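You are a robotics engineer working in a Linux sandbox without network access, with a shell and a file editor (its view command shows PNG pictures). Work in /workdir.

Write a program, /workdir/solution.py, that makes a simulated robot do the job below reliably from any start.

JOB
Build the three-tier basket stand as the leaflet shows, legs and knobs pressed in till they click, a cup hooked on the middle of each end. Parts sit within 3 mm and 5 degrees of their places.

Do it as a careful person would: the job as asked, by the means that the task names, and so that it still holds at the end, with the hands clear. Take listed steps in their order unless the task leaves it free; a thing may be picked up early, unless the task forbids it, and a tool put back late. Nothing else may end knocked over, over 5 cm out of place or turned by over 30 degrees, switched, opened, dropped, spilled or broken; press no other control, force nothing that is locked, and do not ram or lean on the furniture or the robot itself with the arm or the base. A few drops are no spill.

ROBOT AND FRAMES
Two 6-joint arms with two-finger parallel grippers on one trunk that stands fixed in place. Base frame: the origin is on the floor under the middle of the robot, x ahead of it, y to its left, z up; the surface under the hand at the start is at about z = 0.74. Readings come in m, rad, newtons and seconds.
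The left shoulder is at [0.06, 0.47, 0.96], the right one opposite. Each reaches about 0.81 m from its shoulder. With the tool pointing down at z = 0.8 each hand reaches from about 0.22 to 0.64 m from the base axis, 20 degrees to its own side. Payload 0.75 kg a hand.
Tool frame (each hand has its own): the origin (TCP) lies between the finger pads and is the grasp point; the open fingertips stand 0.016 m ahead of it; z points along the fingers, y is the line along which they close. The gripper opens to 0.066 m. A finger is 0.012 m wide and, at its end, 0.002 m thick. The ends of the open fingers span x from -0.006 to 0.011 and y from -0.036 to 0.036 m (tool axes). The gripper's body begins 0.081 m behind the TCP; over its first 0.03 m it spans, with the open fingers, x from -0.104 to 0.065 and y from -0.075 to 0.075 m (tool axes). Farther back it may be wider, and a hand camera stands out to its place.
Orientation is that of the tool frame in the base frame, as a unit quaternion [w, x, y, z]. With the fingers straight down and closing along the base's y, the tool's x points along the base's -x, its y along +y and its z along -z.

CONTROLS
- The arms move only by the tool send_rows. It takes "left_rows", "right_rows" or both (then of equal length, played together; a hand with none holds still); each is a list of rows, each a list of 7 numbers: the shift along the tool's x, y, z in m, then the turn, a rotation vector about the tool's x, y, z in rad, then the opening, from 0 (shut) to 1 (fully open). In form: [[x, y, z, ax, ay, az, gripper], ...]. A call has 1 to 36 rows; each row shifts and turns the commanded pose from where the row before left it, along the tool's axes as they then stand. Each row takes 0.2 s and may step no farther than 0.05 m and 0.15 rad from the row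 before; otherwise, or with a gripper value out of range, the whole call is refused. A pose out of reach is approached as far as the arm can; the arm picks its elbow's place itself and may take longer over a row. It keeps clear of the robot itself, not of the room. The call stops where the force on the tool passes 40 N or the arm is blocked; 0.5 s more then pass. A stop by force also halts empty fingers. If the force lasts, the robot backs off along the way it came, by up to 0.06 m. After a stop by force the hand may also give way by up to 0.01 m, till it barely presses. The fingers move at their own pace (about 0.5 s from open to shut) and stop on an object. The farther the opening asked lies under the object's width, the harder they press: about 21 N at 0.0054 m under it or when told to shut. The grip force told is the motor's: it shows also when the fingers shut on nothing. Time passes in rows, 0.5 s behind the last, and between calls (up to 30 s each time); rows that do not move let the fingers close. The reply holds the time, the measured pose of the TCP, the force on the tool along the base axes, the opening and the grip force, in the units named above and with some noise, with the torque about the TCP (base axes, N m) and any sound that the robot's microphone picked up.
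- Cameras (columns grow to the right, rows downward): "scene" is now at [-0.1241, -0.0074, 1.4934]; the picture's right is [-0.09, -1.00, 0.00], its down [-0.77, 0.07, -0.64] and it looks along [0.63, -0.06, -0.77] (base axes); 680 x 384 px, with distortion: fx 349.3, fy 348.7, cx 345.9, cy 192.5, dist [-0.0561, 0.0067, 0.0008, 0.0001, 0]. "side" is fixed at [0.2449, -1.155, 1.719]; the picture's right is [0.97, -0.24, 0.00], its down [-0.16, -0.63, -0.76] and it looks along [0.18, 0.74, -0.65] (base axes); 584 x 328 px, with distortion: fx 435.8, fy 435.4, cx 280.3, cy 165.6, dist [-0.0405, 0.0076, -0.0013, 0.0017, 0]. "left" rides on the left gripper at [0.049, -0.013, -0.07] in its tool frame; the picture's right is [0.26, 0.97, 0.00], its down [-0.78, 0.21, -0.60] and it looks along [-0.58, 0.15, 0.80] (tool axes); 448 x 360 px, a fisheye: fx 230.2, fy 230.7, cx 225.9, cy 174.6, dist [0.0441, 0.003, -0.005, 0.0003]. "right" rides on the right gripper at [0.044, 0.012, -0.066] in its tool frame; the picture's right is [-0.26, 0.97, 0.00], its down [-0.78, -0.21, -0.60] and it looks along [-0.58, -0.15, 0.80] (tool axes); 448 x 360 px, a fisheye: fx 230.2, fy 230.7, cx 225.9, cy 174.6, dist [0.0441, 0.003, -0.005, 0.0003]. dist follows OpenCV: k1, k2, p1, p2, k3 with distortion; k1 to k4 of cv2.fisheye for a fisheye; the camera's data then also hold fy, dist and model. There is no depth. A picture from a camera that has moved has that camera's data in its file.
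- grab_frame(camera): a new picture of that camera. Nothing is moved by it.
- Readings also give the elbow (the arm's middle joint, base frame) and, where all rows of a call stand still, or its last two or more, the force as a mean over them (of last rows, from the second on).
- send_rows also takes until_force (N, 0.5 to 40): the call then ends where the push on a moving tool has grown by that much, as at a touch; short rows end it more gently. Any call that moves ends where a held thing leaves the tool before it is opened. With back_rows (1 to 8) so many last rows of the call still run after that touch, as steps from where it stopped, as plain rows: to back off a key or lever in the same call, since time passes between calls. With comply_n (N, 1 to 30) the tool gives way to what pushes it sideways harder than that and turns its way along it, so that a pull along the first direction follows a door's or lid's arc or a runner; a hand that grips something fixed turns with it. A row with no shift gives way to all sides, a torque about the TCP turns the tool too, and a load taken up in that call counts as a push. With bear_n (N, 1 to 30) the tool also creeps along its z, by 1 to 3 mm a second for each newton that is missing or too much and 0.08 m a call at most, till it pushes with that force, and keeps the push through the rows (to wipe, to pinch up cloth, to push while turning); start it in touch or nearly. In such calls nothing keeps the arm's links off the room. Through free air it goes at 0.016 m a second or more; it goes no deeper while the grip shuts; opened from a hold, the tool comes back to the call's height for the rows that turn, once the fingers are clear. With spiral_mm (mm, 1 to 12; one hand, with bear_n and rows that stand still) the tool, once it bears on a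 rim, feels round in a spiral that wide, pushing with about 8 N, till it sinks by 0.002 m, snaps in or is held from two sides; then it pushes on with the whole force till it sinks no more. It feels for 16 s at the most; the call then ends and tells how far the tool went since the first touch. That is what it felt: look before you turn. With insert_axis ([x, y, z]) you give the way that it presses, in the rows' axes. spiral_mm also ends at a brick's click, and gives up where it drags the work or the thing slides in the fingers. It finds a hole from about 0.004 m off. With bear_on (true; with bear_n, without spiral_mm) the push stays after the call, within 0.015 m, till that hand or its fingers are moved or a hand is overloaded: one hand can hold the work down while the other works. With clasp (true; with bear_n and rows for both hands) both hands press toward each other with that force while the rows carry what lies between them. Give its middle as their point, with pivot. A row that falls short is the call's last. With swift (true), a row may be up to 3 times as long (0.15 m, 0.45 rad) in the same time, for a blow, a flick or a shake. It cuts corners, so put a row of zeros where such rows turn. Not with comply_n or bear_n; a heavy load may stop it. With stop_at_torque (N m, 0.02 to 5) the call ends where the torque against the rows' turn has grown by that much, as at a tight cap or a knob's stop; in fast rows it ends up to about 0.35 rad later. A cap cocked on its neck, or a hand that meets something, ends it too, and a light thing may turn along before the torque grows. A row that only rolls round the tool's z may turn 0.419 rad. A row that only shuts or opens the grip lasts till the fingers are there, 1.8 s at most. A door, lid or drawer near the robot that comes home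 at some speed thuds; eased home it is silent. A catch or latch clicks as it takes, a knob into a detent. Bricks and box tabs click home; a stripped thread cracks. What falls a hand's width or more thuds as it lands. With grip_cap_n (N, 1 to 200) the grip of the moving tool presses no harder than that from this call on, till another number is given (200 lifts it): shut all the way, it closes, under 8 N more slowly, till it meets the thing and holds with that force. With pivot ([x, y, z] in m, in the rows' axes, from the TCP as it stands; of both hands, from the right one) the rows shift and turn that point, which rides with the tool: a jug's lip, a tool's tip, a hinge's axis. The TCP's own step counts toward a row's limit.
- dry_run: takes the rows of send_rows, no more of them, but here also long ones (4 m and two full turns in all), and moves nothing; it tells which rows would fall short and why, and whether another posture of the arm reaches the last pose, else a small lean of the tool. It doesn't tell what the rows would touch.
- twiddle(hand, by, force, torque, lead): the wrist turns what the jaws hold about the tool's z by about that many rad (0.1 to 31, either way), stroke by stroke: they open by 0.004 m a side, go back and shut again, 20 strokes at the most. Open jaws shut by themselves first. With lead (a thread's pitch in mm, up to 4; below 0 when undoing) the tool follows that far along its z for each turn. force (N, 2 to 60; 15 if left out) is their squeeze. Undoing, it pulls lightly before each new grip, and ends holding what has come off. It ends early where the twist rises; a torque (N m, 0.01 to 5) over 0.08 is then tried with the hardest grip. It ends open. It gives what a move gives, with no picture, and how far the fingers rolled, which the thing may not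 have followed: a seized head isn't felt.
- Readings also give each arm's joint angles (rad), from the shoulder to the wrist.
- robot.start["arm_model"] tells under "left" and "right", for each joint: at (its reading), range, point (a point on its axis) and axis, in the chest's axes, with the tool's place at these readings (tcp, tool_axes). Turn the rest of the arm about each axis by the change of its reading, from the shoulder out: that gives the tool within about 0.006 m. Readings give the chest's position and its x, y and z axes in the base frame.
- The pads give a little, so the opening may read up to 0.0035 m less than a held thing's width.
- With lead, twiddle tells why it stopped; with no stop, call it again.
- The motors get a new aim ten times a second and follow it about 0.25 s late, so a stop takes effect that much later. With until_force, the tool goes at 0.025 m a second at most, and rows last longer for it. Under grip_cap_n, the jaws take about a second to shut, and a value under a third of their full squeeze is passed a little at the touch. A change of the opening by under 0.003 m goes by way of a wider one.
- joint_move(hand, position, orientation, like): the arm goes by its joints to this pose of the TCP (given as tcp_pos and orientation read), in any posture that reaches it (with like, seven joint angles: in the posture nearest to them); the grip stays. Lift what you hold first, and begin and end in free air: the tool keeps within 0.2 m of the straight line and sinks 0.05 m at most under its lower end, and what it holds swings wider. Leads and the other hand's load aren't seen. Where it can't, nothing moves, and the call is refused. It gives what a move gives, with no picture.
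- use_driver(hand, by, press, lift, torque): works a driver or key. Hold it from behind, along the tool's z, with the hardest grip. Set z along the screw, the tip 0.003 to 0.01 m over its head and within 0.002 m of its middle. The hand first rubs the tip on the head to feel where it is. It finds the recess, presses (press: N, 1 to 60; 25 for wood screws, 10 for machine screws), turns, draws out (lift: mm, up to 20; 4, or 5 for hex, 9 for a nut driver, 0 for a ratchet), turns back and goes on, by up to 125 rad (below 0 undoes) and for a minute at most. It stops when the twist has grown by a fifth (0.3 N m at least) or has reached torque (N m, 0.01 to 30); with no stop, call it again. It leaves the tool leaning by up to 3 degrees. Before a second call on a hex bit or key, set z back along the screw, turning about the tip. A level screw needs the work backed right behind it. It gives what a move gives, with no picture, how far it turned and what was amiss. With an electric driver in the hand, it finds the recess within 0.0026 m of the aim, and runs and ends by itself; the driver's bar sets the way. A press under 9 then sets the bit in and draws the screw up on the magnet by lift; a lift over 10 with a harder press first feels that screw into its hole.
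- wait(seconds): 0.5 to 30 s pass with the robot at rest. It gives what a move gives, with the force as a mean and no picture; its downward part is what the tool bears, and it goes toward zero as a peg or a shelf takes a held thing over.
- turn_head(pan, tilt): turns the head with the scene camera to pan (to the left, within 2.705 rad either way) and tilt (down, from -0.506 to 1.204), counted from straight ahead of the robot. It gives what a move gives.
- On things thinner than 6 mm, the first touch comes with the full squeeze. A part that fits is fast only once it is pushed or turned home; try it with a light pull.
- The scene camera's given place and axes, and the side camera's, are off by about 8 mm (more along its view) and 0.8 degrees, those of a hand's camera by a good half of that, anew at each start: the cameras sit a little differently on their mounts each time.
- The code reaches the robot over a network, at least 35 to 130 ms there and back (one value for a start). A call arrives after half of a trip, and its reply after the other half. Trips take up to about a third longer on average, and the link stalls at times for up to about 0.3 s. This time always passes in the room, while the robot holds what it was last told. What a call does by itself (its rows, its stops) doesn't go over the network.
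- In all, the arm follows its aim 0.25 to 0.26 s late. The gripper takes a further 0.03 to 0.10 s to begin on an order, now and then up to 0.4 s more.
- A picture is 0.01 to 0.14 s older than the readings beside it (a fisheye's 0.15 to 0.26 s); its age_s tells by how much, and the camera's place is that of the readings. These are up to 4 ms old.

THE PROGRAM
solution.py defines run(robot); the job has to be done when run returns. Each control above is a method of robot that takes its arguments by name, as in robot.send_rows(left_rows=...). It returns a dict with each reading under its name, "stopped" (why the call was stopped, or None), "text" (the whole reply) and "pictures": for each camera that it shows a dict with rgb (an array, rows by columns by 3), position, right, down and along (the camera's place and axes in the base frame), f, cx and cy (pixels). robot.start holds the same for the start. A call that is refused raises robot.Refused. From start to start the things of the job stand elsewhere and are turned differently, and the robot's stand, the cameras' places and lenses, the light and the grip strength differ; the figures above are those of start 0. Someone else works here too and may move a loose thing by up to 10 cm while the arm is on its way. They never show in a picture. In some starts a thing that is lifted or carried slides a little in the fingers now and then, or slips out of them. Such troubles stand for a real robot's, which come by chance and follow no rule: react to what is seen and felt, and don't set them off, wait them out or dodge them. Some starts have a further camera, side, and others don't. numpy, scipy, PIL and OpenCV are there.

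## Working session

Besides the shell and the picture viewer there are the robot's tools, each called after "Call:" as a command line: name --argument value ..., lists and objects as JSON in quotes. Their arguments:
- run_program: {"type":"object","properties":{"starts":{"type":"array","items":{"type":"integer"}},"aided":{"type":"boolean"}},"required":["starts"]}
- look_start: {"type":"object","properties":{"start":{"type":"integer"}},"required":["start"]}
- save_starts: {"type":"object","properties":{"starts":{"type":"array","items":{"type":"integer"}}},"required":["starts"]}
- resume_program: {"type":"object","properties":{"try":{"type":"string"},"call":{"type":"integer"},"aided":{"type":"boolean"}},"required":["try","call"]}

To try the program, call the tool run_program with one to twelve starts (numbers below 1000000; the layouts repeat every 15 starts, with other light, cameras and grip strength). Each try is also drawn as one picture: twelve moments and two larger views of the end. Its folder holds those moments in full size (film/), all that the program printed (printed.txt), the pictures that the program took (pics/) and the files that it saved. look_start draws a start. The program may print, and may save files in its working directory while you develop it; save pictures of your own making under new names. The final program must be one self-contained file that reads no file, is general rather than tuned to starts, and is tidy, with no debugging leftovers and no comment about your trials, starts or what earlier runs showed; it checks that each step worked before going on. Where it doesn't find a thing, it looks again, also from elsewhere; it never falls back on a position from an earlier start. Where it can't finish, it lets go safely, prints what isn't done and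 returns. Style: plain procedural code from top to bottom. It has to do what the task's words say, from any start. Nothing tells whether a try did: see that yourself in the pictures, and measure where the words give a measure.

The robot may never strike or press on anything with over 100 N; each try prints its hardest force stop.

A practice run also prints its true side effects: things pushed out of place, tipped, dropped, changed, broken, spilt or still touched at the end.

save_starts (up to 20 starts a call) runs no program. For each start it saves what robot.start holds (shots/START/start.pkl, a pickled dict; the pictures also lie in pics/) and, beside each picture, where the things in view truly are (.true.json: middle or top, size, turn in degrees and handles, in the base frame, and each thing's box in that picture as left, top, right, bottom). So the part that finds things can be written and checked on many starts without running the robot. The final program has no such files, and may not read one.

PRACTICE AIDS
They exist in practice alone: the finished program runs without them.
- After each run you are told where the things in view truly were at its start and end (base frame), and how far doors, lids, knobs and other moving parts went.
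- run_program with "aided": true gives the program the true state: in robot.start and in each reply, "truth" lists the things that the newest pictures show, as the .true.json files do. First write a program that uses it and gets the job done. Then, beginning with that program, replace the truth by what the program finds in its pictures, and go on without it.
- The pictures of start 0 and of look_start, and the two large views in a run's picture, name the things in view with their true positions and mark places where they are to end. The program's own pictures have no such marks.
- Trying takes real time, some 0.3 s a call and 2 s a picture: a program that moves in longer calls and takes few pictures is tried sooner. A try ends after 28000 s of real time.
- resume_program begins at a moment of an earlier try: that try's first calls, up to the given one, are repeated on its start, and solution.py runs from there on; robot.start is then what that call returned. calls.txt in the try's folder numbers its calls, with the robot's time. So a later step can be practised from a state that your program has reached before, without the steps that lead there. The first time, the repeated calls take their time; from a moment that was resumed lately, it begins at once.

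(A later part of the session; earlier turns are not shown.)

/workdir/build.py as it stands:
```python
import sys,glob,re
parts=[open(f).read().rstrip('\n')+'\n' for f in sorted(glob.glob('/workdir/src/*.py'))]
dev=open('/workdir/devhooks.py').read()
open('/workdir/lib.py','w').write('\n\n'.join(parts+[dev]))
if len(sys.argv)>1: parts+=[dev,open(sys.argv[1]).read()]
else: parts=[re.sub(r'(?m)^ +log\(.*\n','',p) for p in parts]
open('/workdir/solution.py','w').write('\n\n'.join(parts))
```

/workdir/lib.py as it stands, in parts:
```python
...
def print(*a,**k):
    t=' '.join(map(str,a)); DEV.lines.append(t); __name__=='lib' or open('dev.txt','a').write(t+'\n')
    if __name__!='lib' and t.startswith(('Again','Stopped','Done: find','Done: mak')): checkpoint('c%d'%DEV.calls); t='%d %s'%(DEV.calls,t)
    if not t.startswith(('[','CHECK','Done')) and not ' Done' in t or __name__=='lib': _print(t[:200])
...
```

```bash
cd /workdir && python3 build.py && python3 unused.py; grep -n "pickle\|log(" solution.py | head; awk 'length>130' solution.py | wc -l; wc -l solution.py; ls old | tail -5; diff old/v064/solution.py solution.py
```

```text
unused top ['run']
dups []
begin shadows {'robot'}
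solid UNDEFINED {'hollow'}
run shadows {'robot'}
long lines 0 of 2304 129
1081:        image = cv2.GaussianBlur(np.log(picture["rgb"] + np.float32(25)), (0, 0), 0.8)
0
2304 solution.py
v055
v056
v058
v060
v064
1503,1508c1503,1510
<     poses = [resting(kind, rot_z(a) @ R, xy, height) for R in FALLEN[kind] for a in np.arange(count) * 2 * np.pi / count]
<     if kind != "cup":
<         steps = lattice([-along, -0.008, 0], [along, 0.008, 0], 0.002)
<         found = [best_shift(pictures[:3], kind, pose, things, steps @ rot_z(heading(pose[:3, 2])).T) for pose in poses]
<         poses = [pose for _, pose in sorted(found, key=lambda f: -f[0])
<                  if paleness(pictures[:3], app(pose, BALLS[kind][:, :3])) > 1.1][:4]
---
>     steps, poses = lattice([-along, -0.008, 0], [along, 0.008, 0], 0.002), []
>     for R in FALLEN[kind]:
>         turned = [resting(kind, rot_z(a) @ R, xy, height) for a in np.arange(count) * 2 * np.pi / count]
>         if kind != "cup":
>             found = [best_shift(pictures[:3], kind, pose, things, steps @ rot_z(heading(pose[:3, 2])).T) for pose in turned]
>             turned = [pose for _, pose in sorted(found, key=lambda f: -f[0])
>                       if paleness(pictures[:3], app(pose, BALLS[kind][:, :3])) > 1.1][:3]
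>         poses += turned
```

```bash
cd /workdir && mkdir -p old/v067 && cp solution.py old/v067/ && cp -r src old/v067/
```

```text
(no output)
```

Call:
run_program --starts '[147,148,149,150,151,152,153,154,155,156,157,158]'

```text
start 147: the program ran to its end; ended at 879 s after 548 calls; force stops 0; side effects: none; picture: runs/067_start147/film.png
truly, at the start (base frame, m): yellow tier basket middle [0.408, 0.111, 0.766], turned -170.0 degrees; green tier basket middle [0.434, -0.406, 0.766], turned 82.0 degrees; hook-on cup middle [0.583, -0.502, 0.769], turned -85.0 degrees; hook-on cup middle [0.594, 0.251, 0.771], turned -140.0 degrees; push-in leg middle [0.565, 0.035, 0.793], turned -90.0 degrees; push-in leg middle [0.565, 0.082, 0.793], turned -90.0 degrees; push-in leg middle [0.565, 0.129, 0.793], turned -90.0 degrees; push-in leg middle [0.565, 0.176, 0.793], turned -90.0 degrees; push-in leg middle [0.565, -0.255, 0.793], turned -90.0 degrees; push-in leg middle [0.565, -0.302, 0.793], turned -90.0 degrees; push-in leg middle [0.565, -0.349, 0.793], turned -90.0 degrees; push-in leg middle [0.565, -0.396, 0.793], turned -90.0 degrees; corner knob middle [0.397, -0.185, 0.764], turned -163.0 degrees; corner knob middle [0.39, -0.266, 0.764], turned 129.0 degrees; corner knob middle [0.444, -0.246, 0.764], turned -91.0 degrees; corner knob middle [0.392, -0.099, 0.764], turned 98.0 degrees
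truly, at the end (base frame, m): yellow tier basket middle [0.499, -0.11, 0.862], turned -92.0 degrees; green tier basket middle [0.499, -0.11, 0.957], turned 88.0 degrees; hook-on cup middle [0.496, -0.225, 0.955], turned -92.0 degrees; hook-on cup middle [0.503, 0.005, 0.955], turned 88.0 degrees; push-in leg middle [0.563, -0.022, 0.815], turned -122.0 degrees; push-in leg middle [0.442, -0.018, 0.815], turned -82.0 degrees; push-in leg middle [0.442, -0.018, 0.91], turned -100.0 degrees; push-in leg middle [0.563, -0.022, 0.91], turned -72.0 degrees; push-in leg middle [0.436, -0.199, 0.815], turned -102.0 degrees; push-in leg middle [0.557, -0.203, 0.815], turned -111.0 degrees; push-in leg middle [0.436, -0.199, 0.91], turned -41.0 degrees; push-in leg middle [0.557, -0.202, 0.91], turned -132.0 degrees; corner knob middle [0.563, -0.021, 0.978], turned -145.0 degrees; corner knob middle [0.436, -0.198, 0.978], turned 17.0 degrees; corner knob middle [0.557, -0.202, 0.978], turned -172.0 degrees; corner knob middle [0.442, -0.017, 0.978], turned 167.0 degrees
Done: finding the parts.
Done: making room.
Done: the lower legs.
Done: the yellow basket.
Done: the upper legs.
Done: the green basket.
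Done: the knobs.
Done: the first cup.
Done: the second cup.

start 148: the program ran to its end; ended at 968 s after 613 calls; force stops 0; side effects: none; picture: runs/067_start148/film.png
truly, at the start (base frame, m): yellow tier basket middle [0.35, 0.224, 0.766], turned 77.0 degrees; green tier basket middle [0.367, -0.376, 0.766], turned 88.0 degrees; hook-on cup middle [0.58, -0.388, 0.768], turned 71.0 degrees; hook-on cup middle [0.334, 0.051, 0.771], turned 79.0 degrees; push-in leg middle [0.515, 0.085, 0.793], turned -90.0 degrees; push-in leg middle [0.515, 0.132, 0.793], turned -90.0 degrees; push-in leg middle [0.515, 0.179, 0.793], turned -90.0 degrees; push-in leg middle [0.515, 0.226, 0.793], turned -90.0 degrees; push-in leg middle [0.515, -0.205, 0.793], turned -90.0 degrees; push-in leg middle [0.515, -0.252, 0.793], turned -90.0 degrees; push-in leg middle [0.515, -0.299, 0.793], turned -90.0 degrees; push-in leg middle [0.515, -0.346, 0.793], turned -90.0 degrees; corner knob middle [0.351, -0.04, 0.764], turned 127.0 degrees; corner knob middle [0.246, -0.226, 0.755], turned 84.0 degrees; corner knob middle [0.25, -0.267, 0.755], turned 85.0 degrees; corner knob middle [0.27, -0.182, 0.764], turned -80.0 degrees
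truly, at the end (base frame, m): yellow tier basket middle [0.446, -0.064, 0.862], turned 91.0 degrees; green tier basket middle [0.446, -0.063, 0.957], turned -89.0 degrees; hook-on cup middle [0.448, -0.178, 0.955], turned -89.0 degrees; hook-on cup middle [0.443, 0.052, 0.955], turned 91.0 degrees; push-in leg middle [0.504, 0.028, 0.815], turned -49.0 degrees; push-in leg middle [0.383, 0.025, 0.815], turned -59.0 degrees; push-in leg middle [0.383, 0.026, 0.91], turned -121.0 degrees; push-in leg middle [0.504, 0.028, 0.91], turned -49.0 degrees; push-in leg middle [0.387, -0.156, 0.815], turned -99.0 degrees; push-in leg middle [0.508, -0.153, 0.815], turned -99.0 degrees; push-in leg middle [0.387, -0.155, 0.91], turned -28.0 degrees; push-in leg middle [0.508, -0.153, 0.91], turned -139.0 degrees; corner knob middle [0.504, 0.029, 0.978], turned 119.0 degrees; corner knob middle [0.387, -0.155, 0.978], turned 55.0 degrees; corner knob middle [0.508, -0.152, 0.978], turned -54.0 degrees; corner knob middle [0.383, 0.026, 0.978], turned -138.0 degrees
Done: finding the parts.
Done: making room.
Done: the lower legs.
Again, since the yellow basket isn't where it was.
Done: the yellow basket.
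Done: the upper legs.
Done: the green basket.
Done: the knobs.
Done: the first cup.
Done: the second cup.

start 149: the program ran to its end; ended at 1033 s after 614 calls; force stops 0; side effects: none; picture: runs/067_start149/film.png
truly, at the start (base frame, m): yellow tier basket middle [0.423, 0.171, 0.766], turned -104.0 degrees; green tier basket middle [0.429, -0.396, 0.766], turned 105.0 degrees; hook-on cup middle [0.66, -0.56, 0.762], turned 134.0 degrees; hook-on cup middle [0.596, 0.289, 0.768], turned 150.0 degrees; push-in leg middle [0.565, 0.035, 0.793], turned -90.0 degrees; push-in leg middle [0.565, 0.082, 0.793], turned -90.0 degrees; push-in leg middle [0.565, 0.129, 0.793], turned -90.0 degrees; push-in leg middle [0.565, 0.176, 0.793], turned -90.0 degrees; push-in leg middle [0.565, -0.255, 0.793], turned -90.0 degrees; push-in leg middle [0.565, -0.302, 0.793], turned -90.0 degrees; push-in leg middle [0.565, -0.349, 0.793], turned -90.0 degrees; push-in leg middle [0.565, -0.396, 0.793], turned -90.0 degrees; corner knob middle [0.599, -0.129, 0.764], turned 146.0 degrees; corner knob middle [0.312, -0.233, 0.764], turned -170.0 degrees; corner knob middle [0.358, 0.023, 0.764], turned 45.0 degrees; corner knob middle [0.293, -0.337, 0.755], turned -116.0 degrees
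truly, at the end (base frame, m): yellow tier basket middle [0.497, -0.108, 0.862], turned -90.0 degrees; green tier basket middle [0.497, -0.108, 0.957], turned -90.0 degrees; hook-on cup middle [0.497, -0.223, 0.955], turned -90.0 degrees; hook-on cup middle [0.498, 0.007, 0.955], turned 90.0 degrees; push-in leg middle [0.558, -0.018, 0.815], turned -129.0 degrees; push-in leg middle [0.437, -0.018, 0.815], turned -81.0 degrees; push-in leg middle [0.557, -0.018, 0.91], turned -148.0 degrees; push-in leg middle [0.436, -0.018, 0.91], turned -93.0 degrees; push-in leg middle [0.558, -0.199, 0.815], turned -9.0 degrees; push-in leg middle [0.437, -0.199, 0.815], turned -120.0 degrees; push-in leg middle [0.437, -0.199, 0.91], turned -40.0 degrees; push-in leg middle [0.558, -0.199, 0.91], turned -119.0 degrees; corner knob middle [0.558, -0.198, 0.978], turned -113.0 degrees; corner knob middle [0.436, -0.018, 0.978], turned 110.0 degrees; corner knob middle [0.557, -0.017, 0.978], turned 5.0 degrees; corner knob middle [0.437, -0.199, 0.978], turned -135.0 degrees
Done: finding the parts.
Done: making room.
Done: the lower legs.
Done: the yellow basket.
Done: the upper legs.
Done: the green basket.
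Again, since the knob isn't where it was.
Done: the knobs.
Done: the first cup.
Done: the second cup.

start 150: the program ran to its end; ended at 1088 s after 657 calls; force stops 0; side effects: none; picture: runs/067_start150/film.png
truly, at the start (base frame, m): yellow tier basket middle [0.403, 0.241, 0.766], turned -47.0 degrees; green tier basket middle [0.41, -0.365, 0.766], turned -90.0 degrees; hook-on cup middle [0.509, -0.568, 0.762], turned -168.0 degrees; hook-on cup middle [0.662, 0.276, 0.762], turned -15.0 degrees; push-in leg middle [0.565, 0.035, 0.793], turned -90.0 degrees; push-in leg middle [0.565, 0.082, 0.793], turned -90.0 degrees; push-in leg middle [0.565, 0.129, 0.793], turned -90.0 degrees; push-in leg middle [0.565, 0.176, 0.793], turned -90.0 degrees; push-in leg middle [0.565, -0.255, 0.793], turned -90.0 degrees; push-in leg middle [0.565, -0.302, 0.793], turned -90.0 degrees; push-in leg middle [0.565, -0.349, 0.793], turned -90.0 degrees; push-in leg middle [0.565, -0.396, 0.793], turned -90.0 degrees; corner knob middle [0.597, -0.101, 0.764], turned -158.0 degrees; corner knob middle [0.311, -0.243, 0.764], turned -24.0 degrees; corner knob middle [0.448, 0.022, 0.764], turned -152.0 degrees; corner knob middle [0.401, -0.062, 0.764], turned 9.0 degrees
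truly, at the end (base frame, m): yellow tier basket middle [0.503, -0.11, 0.862], turned -91.0 degrees; green tier basket middle [0.503, -0.109, 0.957], turned 89.0 degrees; hook-on cup middle [0.502, -0.224, 0.955], turned -91.0 degrees; hook-on cup middle [0.504, 0.006, 0.955], turned 89.0 degrees; push-in leg middle [0.565, -0.02, 0.815], turned -120.0 degrees; push-in leg middle [0.444, -0.019, 0.815], turned -80.0 degrees; push-in leg middle [0.444, -0.018, 0.91], turned -103.0 degrees; push-in leg middle [0.565, -0.02, 0.91], turned -50.0 degrees; push-in leg middle [0.562, -0.201, 0.815], turned -9.0 degrees; push-in leg middle [0.441, -0.2, 0.815], turned -121.0 degrees; push-in leg middle [0.441, -0.199, 0.91], turned -40.0 degrees; push-in leg middle [0.562, -0.201, 0.91], turned -119.0 degrees; corner knob middle [0.444, -0.018, 0.978], turned -88.0 degrees; corner knob middle [0.441, -0.199, 0.978], turned 176.0 degrees; corner knob middle [0.565, -0.02, 0.978], turned 121.0 degrees; corner knob middle [0.562, -0.201, 0.978], turned 18.0 degrees
Done: finding the parts.
Done: making room.
Done: the lower legs.
Done: the yellow basket.
Done: the upper legs.
Done: the green basket.
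Again, since the knob isn't where it was.
Again, since the left hand can't bring the knob there.
Done: the knobs.
Done: the first cup.
Done: the second cup.

start 151: the program ran to its end; ended at 996 s after 593 calls; force stops 0; side effects: none; picture: runs/067_start151/film.png
truly, at the start (base frame, m): yellow tier basket middle [0.41, 0.145, 0.766], turned -90.0 degrees; green tier basket middle [0.392, -0.332, 0.766], turned 12.0 degrees; hook-on cup middle [0.557, -0.58, 0.762], turned -173.0 degrees; hook-on cup middle [0.548, 0.298, 0.767], turned -43.0 degrees; push-in leg middle [0.565, 0.035, 0.793], turned -90.0 degrees; push-in leg middle [0.565, 0.082, 0.793], turned -90.0 degrees; push-in leg middle [0.565, 0.129, 0.793], turned -90.0 degrees; push-in leg middle [0.565, 0.176, 0.793], turned -90.0 degrees; push-in leg middle [0.565, -0.255, 0.793], turned -90.0 degrees; push-in leg middle [0.565, -0.302, 0.793], turned -90.0 degrees; push-in leg middle [0.565, -0.349, 0.793], turned -90.0 degrees; push-in leg middle [0.565, -0.396, 0.793], turned -90.0 degrees; corner knob middle [0.35, -0.105, 0.764], turned 98.0 degrees; corner knob middle [0.303, 0.129, 0.755], turned 156.0 degrees; corner knob middle [0.294, -0.065, 0.755], turned 50.0 degrees; corner knob middle [0.378, -0.142, 0.764], turned 16.0 degrees
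truly, at the end (base frame, m): yellow tier basket middle [0.5, -0.109, 0.862], turned -90.0 degrees; green tier basket middle [0.5, -0.108, 0.957], turned -90.0 degrees; hook-on cup middle [0.499, -0.223, 0.955], turned -90.0 degrees; hook-on cup middle [0.499, 0.007, 0.955], turned 90.0 degrees; push-in leg middle [0.56, -0.019, 0.815], turned -119.0 degrees; push-in leg middle [0.439, -0.018, 0.815], turned -60.0 degrees; push-in leg middle [0.44, -0.018, 0.91], turned -110.0 degrees; push-in leg middle [0.561, -0.018, 0.91], turned -50.0 degrees; push-in leg middle [0.439, -0.199, 0.815], turned -109.0 degrees; push-in leg middle [0.56, -0.2, 0.815], turned -150.0 degrees; push-in leg middle [0.439, -0.199, 0.91], turned -40.0 degrees; push-in leg middle [0.56, -0.199, 0.91], turned -119.0 degrees; corner knob middle [0.439, -0.198, 0.978], turned -93.0 degrees; corner knob middle [0.561, -0.018, 0.978], turned -85.0 degrees; corner knob middle [0.44, -0.017, 0.978], turned 70.0 degrees; corner knob middle [0.56, -0.199, 0.978], turned 47.0 degrees
Done: finding the parts.
Done: making room.
Done: the lower legs.
Done: the yellow basket.
Done: the upper legs.
Done: the green basket.
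Done: the knobs.
Done: the first cup.
Done: the second cup.

start 152: the program ran to its end; ended at 972 s after 586 calls; force stops 0; side effects: none; picture: runs/067_start152/film.png
truly, at the start (base frame, m): yellow tier basket middle [0.373, 0.116, 0.766], turned 88.0 degrees; green tier basket middle [0.391, -0.454, 0.766], turned -175.0 degrees; hook-on cup middle [0.366, -0.257, 0.771], turned -36.0 degrees; hook-on cup middle [0.522, 0.359, 0.762], turned 54.0 degrees; push-in leg middle [0.565, 0.035, 0.793], turned -90.0 degrees; push-in leg middle [0.565, 0.082, 0.793], turned -90.0 degrees; push-in leg middle [0.565, 0.129, 0.793], turned -90.0 degrees; push-in leg middle [0.565, 0.176, 0.793], turned -90.0 degrees; push-in leg middle [0.565, -0.255, 0.793], turned -90.0 degrees; push-in leg middle [0.565, -0.302, 0.793], turned -90.0 degrees; push-in leg middle [0.565, -0.349, 0.793], turned -90.0 degrees; push-in leg middle [0.565, -0.396, 0.793], turned -90.0 degrees; corner knob middle [0.304, -0.229, 0.755], turned 17.0 degrees; corner knob middle [0.604, -0.243, 0.764], turned 10.0 degrees; corner knob middle [0.389, -0.163, 0.764], turned -36.0 degrees; corner knob middle [0.481, 0.044, 0.764], turned -155.0 degrees
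truly, at the end (base frame, m): yellow tier basket middle [0.501, -0.106, 0.862], turned 90.0 degrees; green tier basket middle [0.501, -0.106, 0.957], turned -90.0 degrees; hook-on cup middle [0.5, -0.221, 0.955], turned -90.0 degrees; hook-on cup middle [0.501, 0.009, 0.955], turned 90.0 degrees; push-in leg middle [0.562, -0.015, 0.815], turned -122.0 degrees; push-in leg middle [0.441, -0.015, 0.815], turned -62.0 degrees; push-in leg middle [0.441, -0.015, 0.91], turned -110.0 degrees; push-in leg middle [0.562, -0.016, 0.91], turned -51.0 degrees; push-in leg middle [0.561, -0.196, 0.815], turned -10.0 degrees; push-in leg middle [0.44, -0.196, 0.815], turned -131.0 degrees; push-in leg middle [0.44, -0.196, 0.91], turned -40.0 degrees; push-in leg middle [0.561, -0.197, 0.91], turned -120.0 degrees; corner knob middle [0.44, -0.196, 0.978], turned 127.0 degrees; corner knob middle [0.561, -0.197, 0.978], turned -47.0 degrees; corner knob middle [0.441, -0.015, 0.978], turned 44.0 degrees; corner knob middle [0.562, -0.016, 0.978], turned -105.0 degrees
Done: finding the parts.
Done: making room.
Done: the lower legs.
Done: the yellow basket.
Done: the upper legs.
Done: the green basket.
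Done: the knobs.
Again, since the cup isn't where it was.
Done: the first cup.
Done: the second cup.

start 153: the program ran to its end; ended at 971 s after 618 calls; force stops 0; side effects: none; picture: runs/067_start153/film.png
truly, at the start (base frame, m): yellow tier basket middle [0.418, 0.218, 0.766], turned 81.0 degrees; green tier basket middle [0.41, -0.353, 0.766], turned 139.0 degrees; hook-on cup middle [0.615, -0.459, 0.762], turned -48.0 degrees; hook-on cup middle [0.675, 0.354, 0.762], turned -82.0 degrees; push-in leg middle [0.565, 0.085, 0.793], turned -90.0 degrees; push-in leg middle [0.565, 0.132, 0.793], turned -90.0 degrees; push-in leg middle [0.565, 0.179, 0.793], turned -90.0 degrees; push-in leg middle [0.565, 0.226, 0.793], turned -90.0 degrees; push-in leg middle [0.565, -0.205, 0.793], turned -90.0 degrees; push-in leg middle [0.565, -0.252, 0.793], turned -90.0 degrees; push-in leg middle [0.565, -0.299, 0.793], turned -90.0 degrees; push-in leg middle [0.565, -0.346, 0.793], turned -90.0 degrees; corner knob middle [0.299, 0.166, 0.755], turned 67.0 degrees; corner knob middle [0.331, 0.066, 0.764], turned -176.0 degrees; corner knob middle [0.3, 0.117, 0.755], turned -5.0 degrees; corner knob middle [0.608, -0.057, 0.764], turned -64.0 degrees
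truly, at the end (base frame, m): yellow tier basket middle [0.499, -0.062, 0.862], turned 89.0 degrees; green tier basket middle [0.499, -0.061, 0.957], turned -91.0 degrees; hook-on cup middle [0.496, -0.176, 0.955], turned -91.0 degrees; hook-on cup middle [0.501, 0.054, 0.955], turned 89.0 degrees; push-in leg middle [0.561, 0.027, 0.815], turned -131.0 degrees; push-in leg middle [0.44, 0.03, 0.815], turned -61.0 degrees; push-in leg middle [0.44, 0.03, 0.91], turned -94.0 degrees; push-in leg middle [0.561, 0.028, 0.91], turned -61.0 degrees; push-in leg middle [0.437, -0.151, 0.815], turned -61.0 degrees; push-in leg middle [0.558, -0.154, 0.815], turned -121.0 degrees; push-in leg middle [0.437, -0.151, 0.91], turned -51.0 degrees; push-in leg middle [0.558, -0.153, 0.91], turned -121.0 degrees; corner knob middle [0.441, 0.031, 0.978], turned 116.0 degrees; corner knob middle [0.436, -0.15, 0.978], turned 102.0 degrees; corner knob middle [0.561, 0.028, 0.978], turned 134.0 degrees; corner knob middle [0.557, -0.153, 0.978], turned -105.0 degrees
Done: finding the parts.
Done: making room.
Done: the lower legs.
Done: the yellow basket.
Done: the upper legs.
Done: the green basket.
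Done: the knobs.
Done: the first cup.
Done: the second cup.

start 154: the program ran to its end; ended at 1094 s after 636 calls; force stops 0; side effects: none; picture: runs/067_start154/film.png
truly, at the start (base frame, m): yellow tier basket middle [0.36, 0.095, 0.766], turned -90.0 degrees; green tier basket middle [0.308, -0.488, 0.766], turned -90.0 degrees; hook-on cup middle [0.542, -0.593, 0.762], turned 23.0 degrees; hook-on cup middle [0.517, 0.209, 0.771], turned -67.0 degrees; push-in leg middle [0.515, -0.015, 0.793], turned -90.0 degrees; push-in leg middle [0.515, 0.032, 0.793], turned -90.0 degrees; push-in leg middle [0.515, 0.079, 0.793], turned -90.0 degrees; push-in leg middle [0.515, 0.126, 0.793], turned -90.0 degrees; push-in leg middle [0.515, -0.305, 0.793], turned -90.0 degrees; push-in leg middle [0.515, -0.352, 0.793], turned -90.0 degrees; push-in leg middle [0.515, -0.399, 0.793], turned -90.0 degrees; push-in leg middle [0.515, -0.446, 0.793], turned -90.0 degrees; corner knob middle [0.46, 0.067, 0.764], turned -117.0 degrees; corner knob middle [0.263, -0.114, 0.764], turned 16.0 degrees; corner knob middle [0.467, -0.384, 0.764], turned 4.0 degrees; corner knob middle [0.336, -0.125, 0.764], turned -16.0 degrees
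truly, at the end (base frame, m): yellow tier basket middle [0.451, -0.157, 0.862], turned -89.0 degrees; green tier basket middle [0.451, -0.157, 0.957], turned 91.0 degrees; hook-on cup middle [0.452, -0.272, 0.955], turned -89.0 degrees; hook-on cup middle [0.45, -0.042, 0.955], turned 91.0 degrees; push-in leg middle [0.51, -0.066, 0.815], turned -109.0 degrees; push-in leg middle [0.389, -0.068, 0.815], turned -70.0 degrees; push-in leg middle [0.389, -0.067, 0.91], turned 104.0 degrees; push-in leg middle [0.51, -0.066, 0.91], turned -159.0 degrees; push-in leg middle [0.512, -0.247, 0.815], turned -9.0 degrees; push-in leg middle [0.391, -0.248, 0.815], turned -140.0 degrees; push-in leg middle [0.391, -0.248, 0.91], turned -49.0 degrees; push-in leg middle [0.512, -0.247, 0.91], turned -147.0 degrees; corner knob middle [0.51, -0.066, 0.978], turned 164.0 degrees; corner knob middle [0.389, -0.067, 0.978], turned -22.0 degrees; corner knob middle [0.512, -0.247, 0.978], turned 85.0 degrees; corner knob middle [0.391, -0.248, 0.978], turned -35.0 degrees
Done: finding the parts.
Done: making room.
Done: the lower legs.
Done: the yellow basket.
Again, since the leg has slipped out.
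Done: the upper legs.
Done: the green basket.
Done: the knobs.
Done: the first cup.
Done: the second cup.

start 155: the program ran to its end; ended at 1051 s after 632 calls; force stops 0; side effects: none; picture: runs/067_start155/film.png
truly, at the start (base frame, m): yellow tier basket middle [0.396, 0.298, 0.766], turned 118.0 degrees; green tier basket middle [0.41, -0.265, 0.766], turned -90.0 degrees; hook-on cup middle [0.52, -0.4, 0.77], turned -167.0 degrees; hook-on cup middle [0.638, 0.363, 0.767], turned -77.0 degrees; push-in leg middle [0.565, 0.135, 0.793], turned -90.0 degrees; push-in leg middle [0.565, 0.182, 0.793], turned -90.0 degrees; push-in leg middle [0.565, 0.229, 0.793], turned -90.0 degrees; push-in leg middle [0.565, 0.276, 0.793], turned -90.0 degrees; push-in leg middle [0.565, -0.155, 0.793], turned -90.0 degrees; push-in leg middle [0.565, -0.202, 0.793], turned -90.0 degrees; push-in leg middle [0.565, -0.249, 0.793], turned -90.0 degrees; push-in leg middle [0.565, -0.296, 0.793], turned -90.0 degrees; corner knob middle [0.298, -0.229, 0.755], turned 8.0 degrees; corner knob middle [0.29, 0.13, 0.755], turned 24.0 degrees; corner knob middle [0.522, 0.131, 0.764], turned -115.0 degrees; corner knob middle [0.51, -0.142, 0.764], turned 161.0 degrees
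truly, at the end (base frame, m): yellow tier basket middle [0.496, -0.012, 0.862], turned 90.0 degrees; green tier basket middle [0.496, -0.012, 0.957], turned 90.0 degrees; hook-on cup middle [0.494, -0.127, 0.955], turned -90.0 degrees; hook-on cup middle [0.497, 0.103, 0.955], turned 90.0 degrees; push-in leg middle [0.557, 0.077, 0.815], turned -161.0 degrees; push-in leg middle [0.436, 0.078, 0.815], turned -60.0 degrees; push-in leg middle [0.557, 0.078, 0.91], turned -169.0 degrees; push-in leg middle [0.436, 0.078, 0.91], turned -130.0 degrees; push-in leg middle [0.435, -0.103, 0.815], turned -98.0 degrees; push-in leg middle [0.556, -0.104, 0.815], turned -109.0 degrees; push-in leg middle [0.435, -0.103, 0.91], turned -71.0 degrees; push-in leg middle [0.556, -0.103, 0.91], turned -110.0 degrees; corner knob middle [0.435, -0.102, 0.978], turned -31.0 degrees; corner knob middle [0.436, 0.079, 0.978], turned 130.0 degrees; corner knob middle [0.557, 0.078, 0.978], turned -46.0 degrees; corner knob middle [0.556, -0.103, 0.978], turned 91.0 degrees
Done: finding the parts.
Done: making room.
Again, since the leg missed its hole.
Done: the lower legs.
Done: the yellow basket.
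Done: the upper legs.
Done: the green basket.
Done: the knobs.
Done: the first cup.
Done: the second cup.

start 156: the program ran to its end; ended at 840 s after 544 calls; force stops 0; side effects: none; picture: runs/067_start156/film.png
truly, at the start (base frame, m): yellow tier basket middle [0.346, 0.241, 0.766], turned -168.0 degrees; green tier basket middle [0.297, -0.367, 0.766], turned 90.0 degrees; hook-on cup middle [0.5, -0.429, 0.771], turned -22.0 degrees; hook-on cup middle [0.643, 0.283, 0.762], turned 125.0 degrees; push-in leg middle [0.515, 0.085, 0.793], turned -90.0 degrees; push-in leg middle [0.515, 0.132, 0.793], turned -90.0 degrees; push-in leg middle [0.515, 0.179, 0.793], turned -90.0 degrees; push-in leg middle [0.515, 0.226, 0.793], turned -90.0 degrees; push-in leg middle [0.515, -0.205, 0.793], turned -90.0 degrees; push-in leg middle [0.515, -0.252, 0.793], turned -90.0 degrees; push-in leg middle [0.515, -0.299, 0.793], turned -90.0 degrees; push-in leg middle [0.515, -0.346, 0.793], turned -90.0 degrees; corner knob middle [0.399, 0.068, 0.764], turned 28.0 degrees; corner knob middle [0.467, -0.276, 0.764], turned -53.0 degrees; corner knob middle [0.559, 0.119, 0.764], turned -99.0 degrees; corner knob middle [0.401, -0.375, 0.764], turned 115.0 degrees
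truly, at the end (base frame, m): yellow tier basket middle [0.449, -0.061, 0.862], turned 90.0 degrees; green tier basket middle [0.449, -0.062, 0.957], turned -90.0 degrees; hook-on cup middle [0.448, -0.177, 0.955], turned -90.0 degrees; hook-on cup middle [0.447, 0.053, 0.955], turned 90.0 degrees; push-in leg middle [0.509, 0.029, 0.815], turned -51.0 degrees; push-in leg middle [0.388, 0.029, 0.815], turned -61.0 degrees; push-in leg middle [0.388, 0.029, 0.91], turned -111.0 degrees; push-in leg middle [0.509, 0.029, 0.91], turned -60.0 degrees; push-in leg middle [0.509, -0.152, 0.815], turned -11.0 degrees; push-in leg middle [0.388, -0.152, 0.815], turned -121.0 degrees; push-in leg middle [0.509, -0.152, 0.91], turned 30.0 degrees; push-in leg middle [0.388, -0.152, 0.91], turned -121.0 degrees; corner knob middle [0.388, 0.029, 0.978], turned 7.0 degrees; corner knob middle [0.509, -0.152, 0.978], turned -133.0 degrees; corner knob middle [0.509, 0.029, 0.978], turned -109.0 degrees; corner knob middle [0.388, -0.152, 0.978], turned -136.0 degrees
Done: finding the parts.
Done: making room.
Done: the lower legs.
Done: the yellow basket.
Done: the upper legs.
Done: the green basket.
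Done: the knobs.
Done: the first cup.
Done: the second cup.

start 157: the program ran to its end; ended at 1126 s after 656 calls; force stops 0; side effects: none; picture: runs/067_start157/film.png
truly, at the start (base frame, m): yellow tier basket middle [0.403, 0.351, 0.766], turned -103.0 degrees; green tier basket middle [0.41, -0.265, 0.766], turned -90.0 degrees; hook-on cup middle [0.476, -0.464, 0.762], turned -29.0 degrees; hook-on cup middle [0.545, 0.353, 0.771], turned -71.0 degrees; push-in leg middle [0.565, 0.135, 0.793], turned -90.0 degrees; push-in leg middle [0.565, 0.182, 0.793], turned -90.0 degrees; push-in leg middle [0.565, 0.229, 0.793], turned -90.0 degrees; push-in leg middle [0.565, 0.276, 0.793], turned -90.0 degrees; push-in leg middle [0.565, -0.155, 0.793], turned -90.0 degrees; push-in leg middle [0.565, -0.202, 0.793], turned -90.0 degrees; push-in leg middle [0.565, -0.249, 0.793], turned -90.0 degrees; push-in leg middle [0.565, -0.296, 0.793], turned -90.0 degrees; corner knob middle [0.365, 0.194, 0.764], turned 115.0 degrees; corner knob middle [0.315, 0.072, 0.764], turned -18.0 degrees; corner knob middle [0.399, 0.063, 0.764], turned -30.0 degrees; corner knob middle [0.397, 0.105, 0.764], turned -169.0 degrees
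truly, at the end (base frame, m): yellow tier basket middle [0.5, -0.013, 0.862], turned 90.0 degrees; green tier basket middle [0.5, -0.012, 0.957], turned 90.0 degrees; hook-on cup middle [0.5, -0.127, 0.955], turned -90.0 degrees; hook-on cup middle [0.5, 0.103, 0.955], turned 90.0 degrees; push-in leg middle [0.56, 0.078, 0.815], turned -160.0 degrees; push-in leg middle [0.439, 0.078, 0.815], turned -70.0 degrees; push-in leg middle [0.439, 0.078, 0.91], turned -110.0 degrees; push-in leg middle [0.56, 0.078, 0.91], turned -71.0 degrees; push-in leg middle [0.439, -0.103, 0.815], turned -89.0 degrees; push-in leg middle [0.56, -0.103, 0.815], turned -120.0 degrees; push-in leg middle [0.439, -0.103, 0.91], turned -69.0 degrees; push-in leg middle [0.56, -0.103, 0.91], turned -110.0 degrees; corner knob middle [0.439, 0.078, 0.978], turned 133.0 degrees; corner knob middle [0.439, -0.103, 0.978], turned -119.0 degrees; corner knob middle [0.56, -0.103, 0.978], turned -29.0 degrees; corner knob middle [0.56, 0.078, 0.978], turned -180.0 degrees
Done: finding the parts.
Done: making room.
Done: the lower legs.
Done: the yellow basket.
Done: the upper legs.
Again, since the right arm was stopped: stopped in row 12 (right hand): the held thing left the tool; the commanded pose is now the measured one.
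Again, since the green basket missed a leg.
Done: the green basket.
Done: the knobs.
Done: the first cup.
Done: the second cup.

start 158: the program ran to its end; ended at 884 s after 545 calls; force stops 0; side effects: none; picture: runs/067_start158/film.png
truly, at the start (base frame, m): yellow tier basket middle [0.366, 0.145, 0.766], turned -172.0 degrees; green tier basket middle [0.332, -0.436, 0.766], turned 95.0 degrees; hook-on cup middle [0.543, -0.534, 0.771], turned -113.0 degrees; hook-on cup middle [0.376, 0.295, 0.762], turned 26.0 degrees; push-in leg middle [0.515, -0.015, 0.793], turned -90.0 degrees; push-in leg middle [0.515, 0.032, 0.793], turned -90.0 degrees; push-in leg middle [0.515, 0.079, 0.793], turned -90.0 degrees; push-in leg middle [0.515, 0.126, 0.793], turned -90.0 degrees; push-in leg middle [0.515, -0.305, 0.793], turned -90.0 degrees; push-in leg middle [0.515, -0.352, 0.793], turned -90.0 degrees; push-in leg middle [0.515, -0.399, 0.793], turned -90.0 degrees; push-in leg middle [0.515, -0.446, 0.793], turned -90.0 degrees; corner knob middle [0.472, 0.005, 0.764], turned -109.0 degrees; corner knob middle [0.33, -0.254, 0.764], turned 85.0 degrees; corner knob middle [0.278, -0.162, 0.764], turned 61.0 degrees; corner knob middle [0.353, -0.11, 0.764], turned 56.0 degrees
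truly, at the end (base frame, m): yellow tier basket middle [0.452, -0.155, 0.862], turned 92.0 degrees; green tier basket middle [0.452, -0.155, 0.957], turned -88.0 degrees; hook-on cup middle [0.455, -0.27, 0.955], turned -88.0 degrees; hook-on cup middle [0.447, -0.04, 0.955], turned 92.0 degrees; push-in leg middle [0.509, -0.063, 0.815], turned -107.0 degrees; push-in leg middle [0.388, -0.067, 0.815], turned -68.0 degrees; push-in leg middle [0.388, -0.067, 0.91], turned -110.0 degrees; push-in leg middle [0.509, -0.063, 0.91], turned -39.0 degrees; push-in leg middle [0.515, -0.244, 0.815], turned -7.0 degrees; push-in leg middle [0.394, -0.248, 0.815], turned -128.0 degrees; push-in leg middle [0.515, -0.244, 0.91], turned 13.0 degrees; push-in leg middle [0.394, -0.248, 0.91], turned -77.0 degrees; corner knob middle [0.509, -0.062, 0.978], turned -77.0 degrees; corner knob middle [0.515, -0.243, 0.978], turned 129.0 degrees; corner knob middle [0.394, -0.247, 0.978], turned -46.0 degrees; corner knob middle [0.388, -0.067, 0.978], turned 129.0 degrees
Done: finding the parts.
Done: making room.
Done: the lower legs.
Done: the yellow basket.
Done: the upper legs.
Done: the green basket.
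Done: the knobs.
Done: the first cup.
Done: the second cup.
```

```bash
cd /workdir && ls runs/067_start157 runs/067_start157/film | head -40; cmp solution.py old/v067/solution.py && echo same; grep -n -i "trial\|start [0-9]\|earlier run\|debug\|TODO\|open(" solution.py | head
```

```text
runs/067_start157:
calls.txt
film
film.png
pics
printed.txt
solution.py

runs/067_start157/film:
00_0s.png
01_30s.png
02_69s.png
03_110s.png
04_185s.png
05_257s.png
06_398s.png
07_544s.png
08_711s.png
09_833s.png
10_975s.png
11_1126s.png
same
557:        trial = guess @ frame(p=[*(phase * GRID_PITCH), 0])
558:        found = holes[match(picture, image, trial, holes, EX, EY, HOLE_STENCIL, 7)[0]]
562:            seeds.append((merit.max(), trial, found[merit.argmax()]))
575:    trials = []
578:            trial = M @ frame(p=[*(d * GRID_PITCH), 0])
579:            kind = basket_marks(picture, image, trial, 3)[2]
580:            doubt = 4 * np.tanh((apart(trial, guess) / 0.012) ** 2)
581:            trials.append((vote + 6 * (kind == 1).sum() + 0.5 * (kind == 2).sum() - doubt, trial))
582:    return max(trials, key=lambda t: t[0])[1]
```

View /workdir/runs/067_start157/film.png

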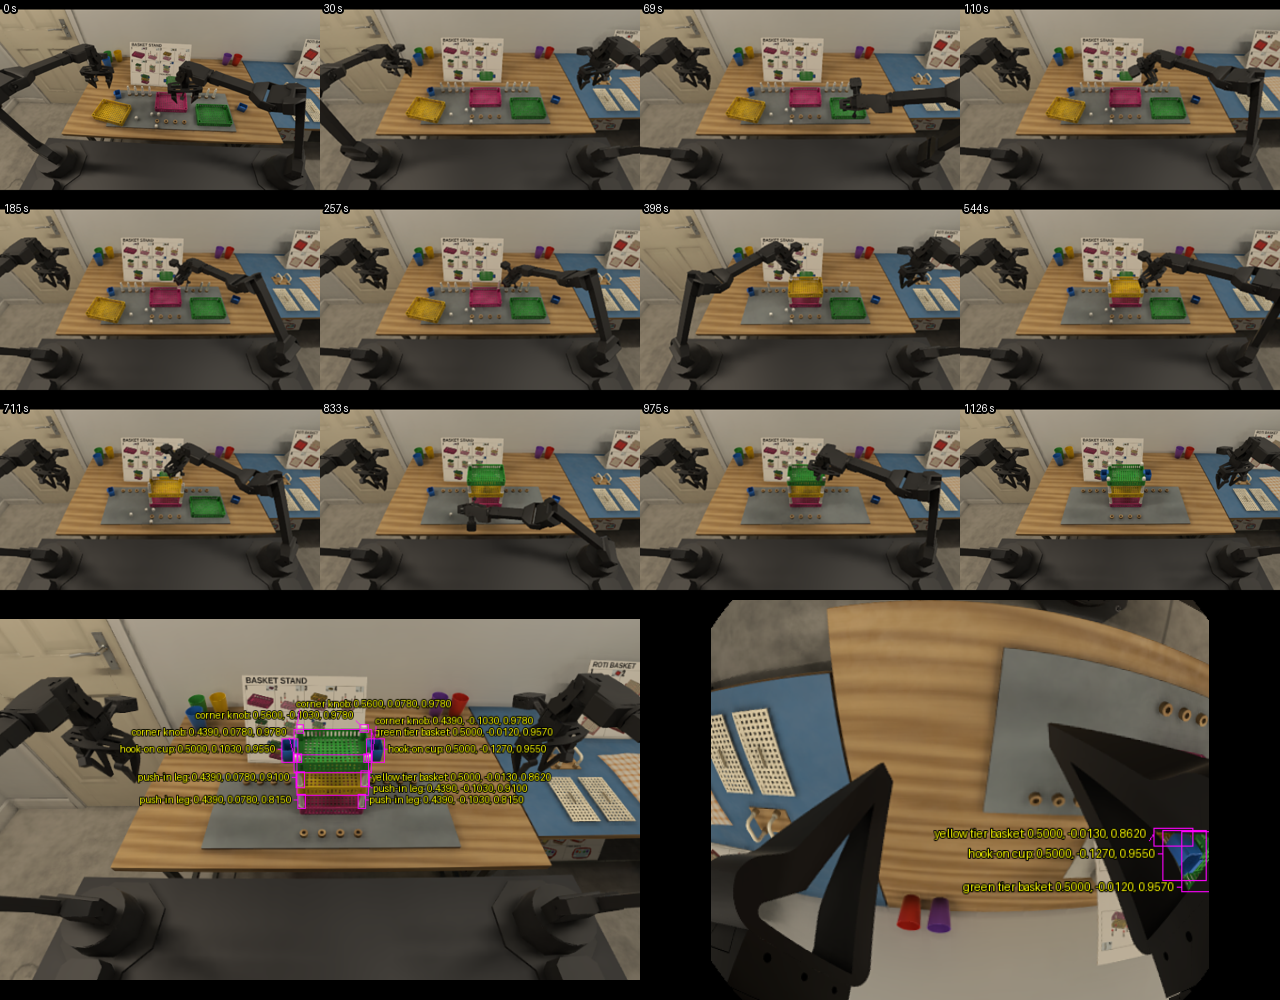

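View /workdir/runs/067_start154/film.png

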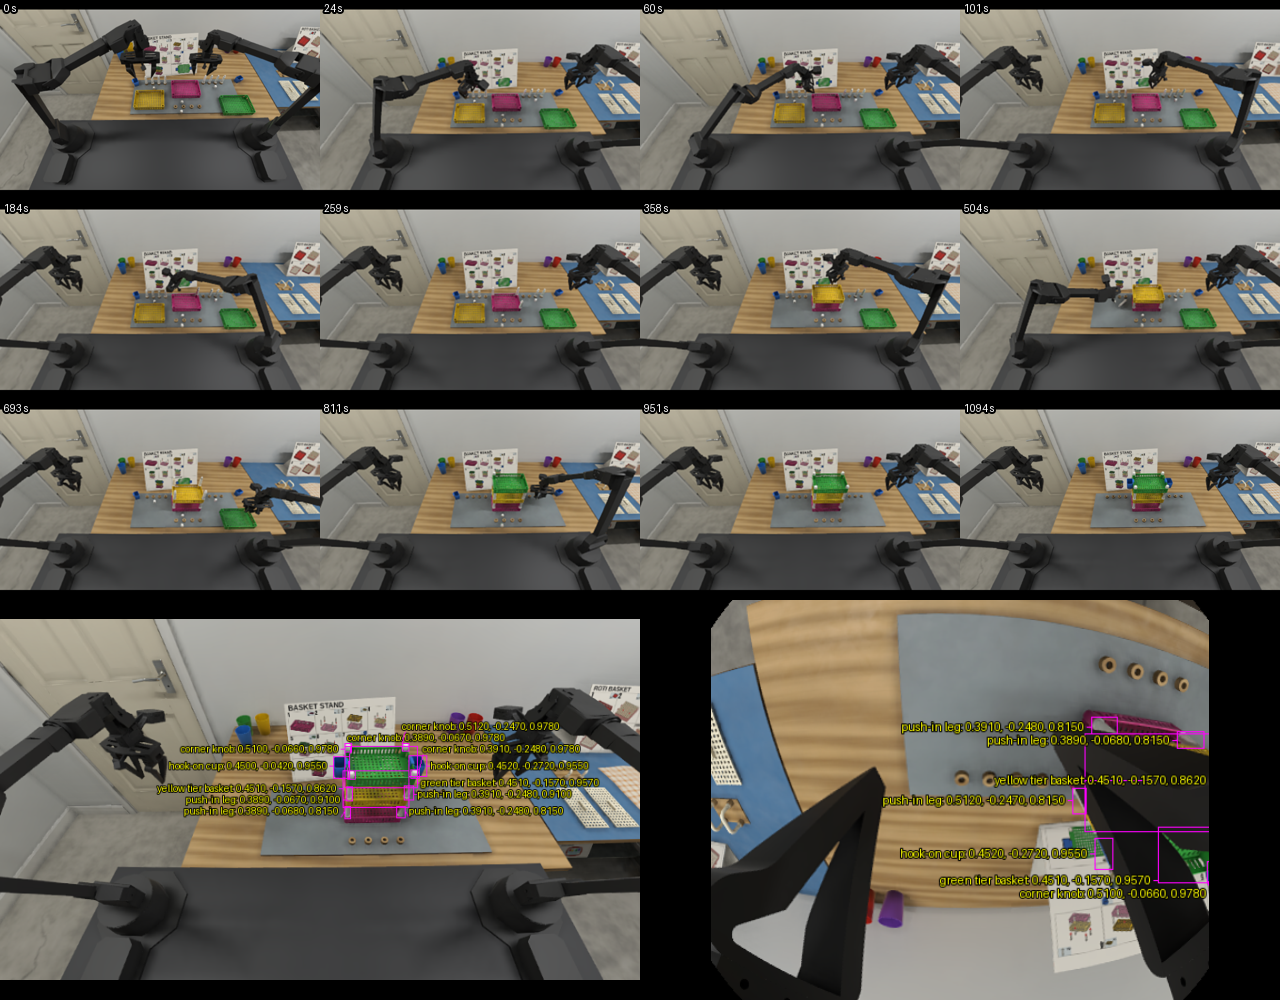

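```bash
cd /workdir && cat > tmp/cups.py <<'E'
import numpy as np
D={147:([(.563,-.021),(.436,-.198),(.557,-.202),(.442,-.017)],[(.496,-.225),(.503,.005)]),
148:([(.504,.029),(.387,-.155),(.508,-.152),(.383,.026)],[(.448,-.178),(.443,.052)]),
149:([(.558,-.198),(.436,-.018),(.557,-.017),(.437,-.199)],[(.497,-.223),(.498,.007)]),
150:([(.444,-.018),(.441,-.199),(.565,-.02),(.562,-.201)],[(.502,-.224),(.504,.006)]),
151:([(.439,-.198),(.561,-.018),(.44,-.017),(.56,-.199)],[(.499,-.223),(.499,.007)]),
152:([(.44,-.196),(.561,-.197),(.441,-.015),(.562,-.016)],[(.5,-.221),(.501,.009)]),
153:([(.441,.031),(.436,-.15),(.561,.028),(.557,-.153)],[(.496,-.176),(.501,.054)]),
154:([(.51,-.066),(.389,-.067),(.512,-.247),(.391,-.248)],[(.452,-.272),(.45,-.042)]),
155:([(.435,-.102),(.436,.079),(.557,.078),(.556,-.103)],[(.494,-.127),(.497,.103)]),
156:([(.388,.029),(.509,-.152),(.509,.029),(.388,-.152)],[(.448,-.177),(.447,.053)]),
157:([(.439,.078),(.439,-.103),(.56,-.103),(.56,.078)],[(.5,-.127),(.5,.103)]),
158:([(.509,-.062),(.515,-.243),(.394,-.247),(.388,-.067)],[(.455,-.27),(.447,-.04)])}
for s,(k,c) in D.items():
    k=np.array(k);m=k.mean(0);u=k[k[:,1]>m[1]].mean(0)-m;u/=np.linalg.norm(u)
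    print(s,[round(1000*float(np.linalg.norm(np.array(p)-(m+sg*.115*u))),1) for p,sg in zip(c,(-1,1))])
E
python3 tmp/cups.py; head -5 runs/067_start157/calls.txt | cut -c1-250; for d in runs/067_start*; do echo $d $(grep -ci "thud" $d/calls.txt) $(grep -ci "left the tool" $d/calls.txt); done
```

```text
147 [0.6, 0.5]
148 [0.0, 0.0]
149 [0.6, 1.6]
150 [1.0, 1.0]
151 [0.4, 1.6]
152 [0.4, 0.6]
153 [0.1, 0.6]
154 [0.2, 0.8]
155 [1.4, 0.4]
156 [0.7, 1.6]
157 [0.7, 0.7]
158 [0.4, 0.7]
1 0.8 s joint_move
2 1.6 s joint_move
3 3.9 s send_rows
4 7.6 s send_rows
5 8.8 s turn_head
runs/067_start147 0 0
runs/067_start148 0 0
runs/067_start149 0 0
runs/067_start150 0 0
runs/067_start151 0 0
runs/067_start152 0 0
runs/067_start153 0 0
runs/067_start154 0 0
runs/067_start155 0 0
runs/067_start156 0 0
runs/067_start157 0 0
runs/067_start158 0 0
```

```bash
cd /workdir && cat callmap.py; grep -n "#" solution.py | head -60
```

```text
import glob,sys,json
f='runs/'+sys.argv[1]
calls=[l.split() for l in open(f+'/calls.txt') if l[0].isdigit()]
g=[c for c in calls if c[3]=='grab_frame']; P=sorted(p for p in glob.glob(f+'/pics/*.png') if not p.split('/')[-1].startswith('000'))
print(len(g),len(P))
name={c[0]:p.split('/')[-1][:-4] for c,p in zip(g[::-1],P[::-1])}
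a,b=map(int,sys.argv[2:4]); t0=float(calls[a-2][1])
for c in calls[a-1:b]: print(c[0],'%.1f'%(float(c[1])-t0),name.get(c[0],c[3][:4]),end=' | '); t0=float(c[1])
12:# ---------------------------------------------------------------- geometry
104:# ---------------------------------------------------------------- arms
396:# ---------------------------------------------------------------- pictures
483:# ---------------------------------------------------------------- seeing baskets
600:# ---------------------------------------------------------------- calibration
671:# ---------------------------------------------------------------- the parts and the room
827:# ---------------------------------------------------------------- planning
996:# ---------------------------------------------------------------- seeing small parts
1139:# ---------------------------------------------------------------- looking
1458:# ---------------------------------------------------------------- finding the parts
1692:# ---------------------------------------------------------------- taking and setting down
2007:# ---------------------------------------------------------------- fitting a part
2171:# ---------------------------------------------------------------- the job
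```

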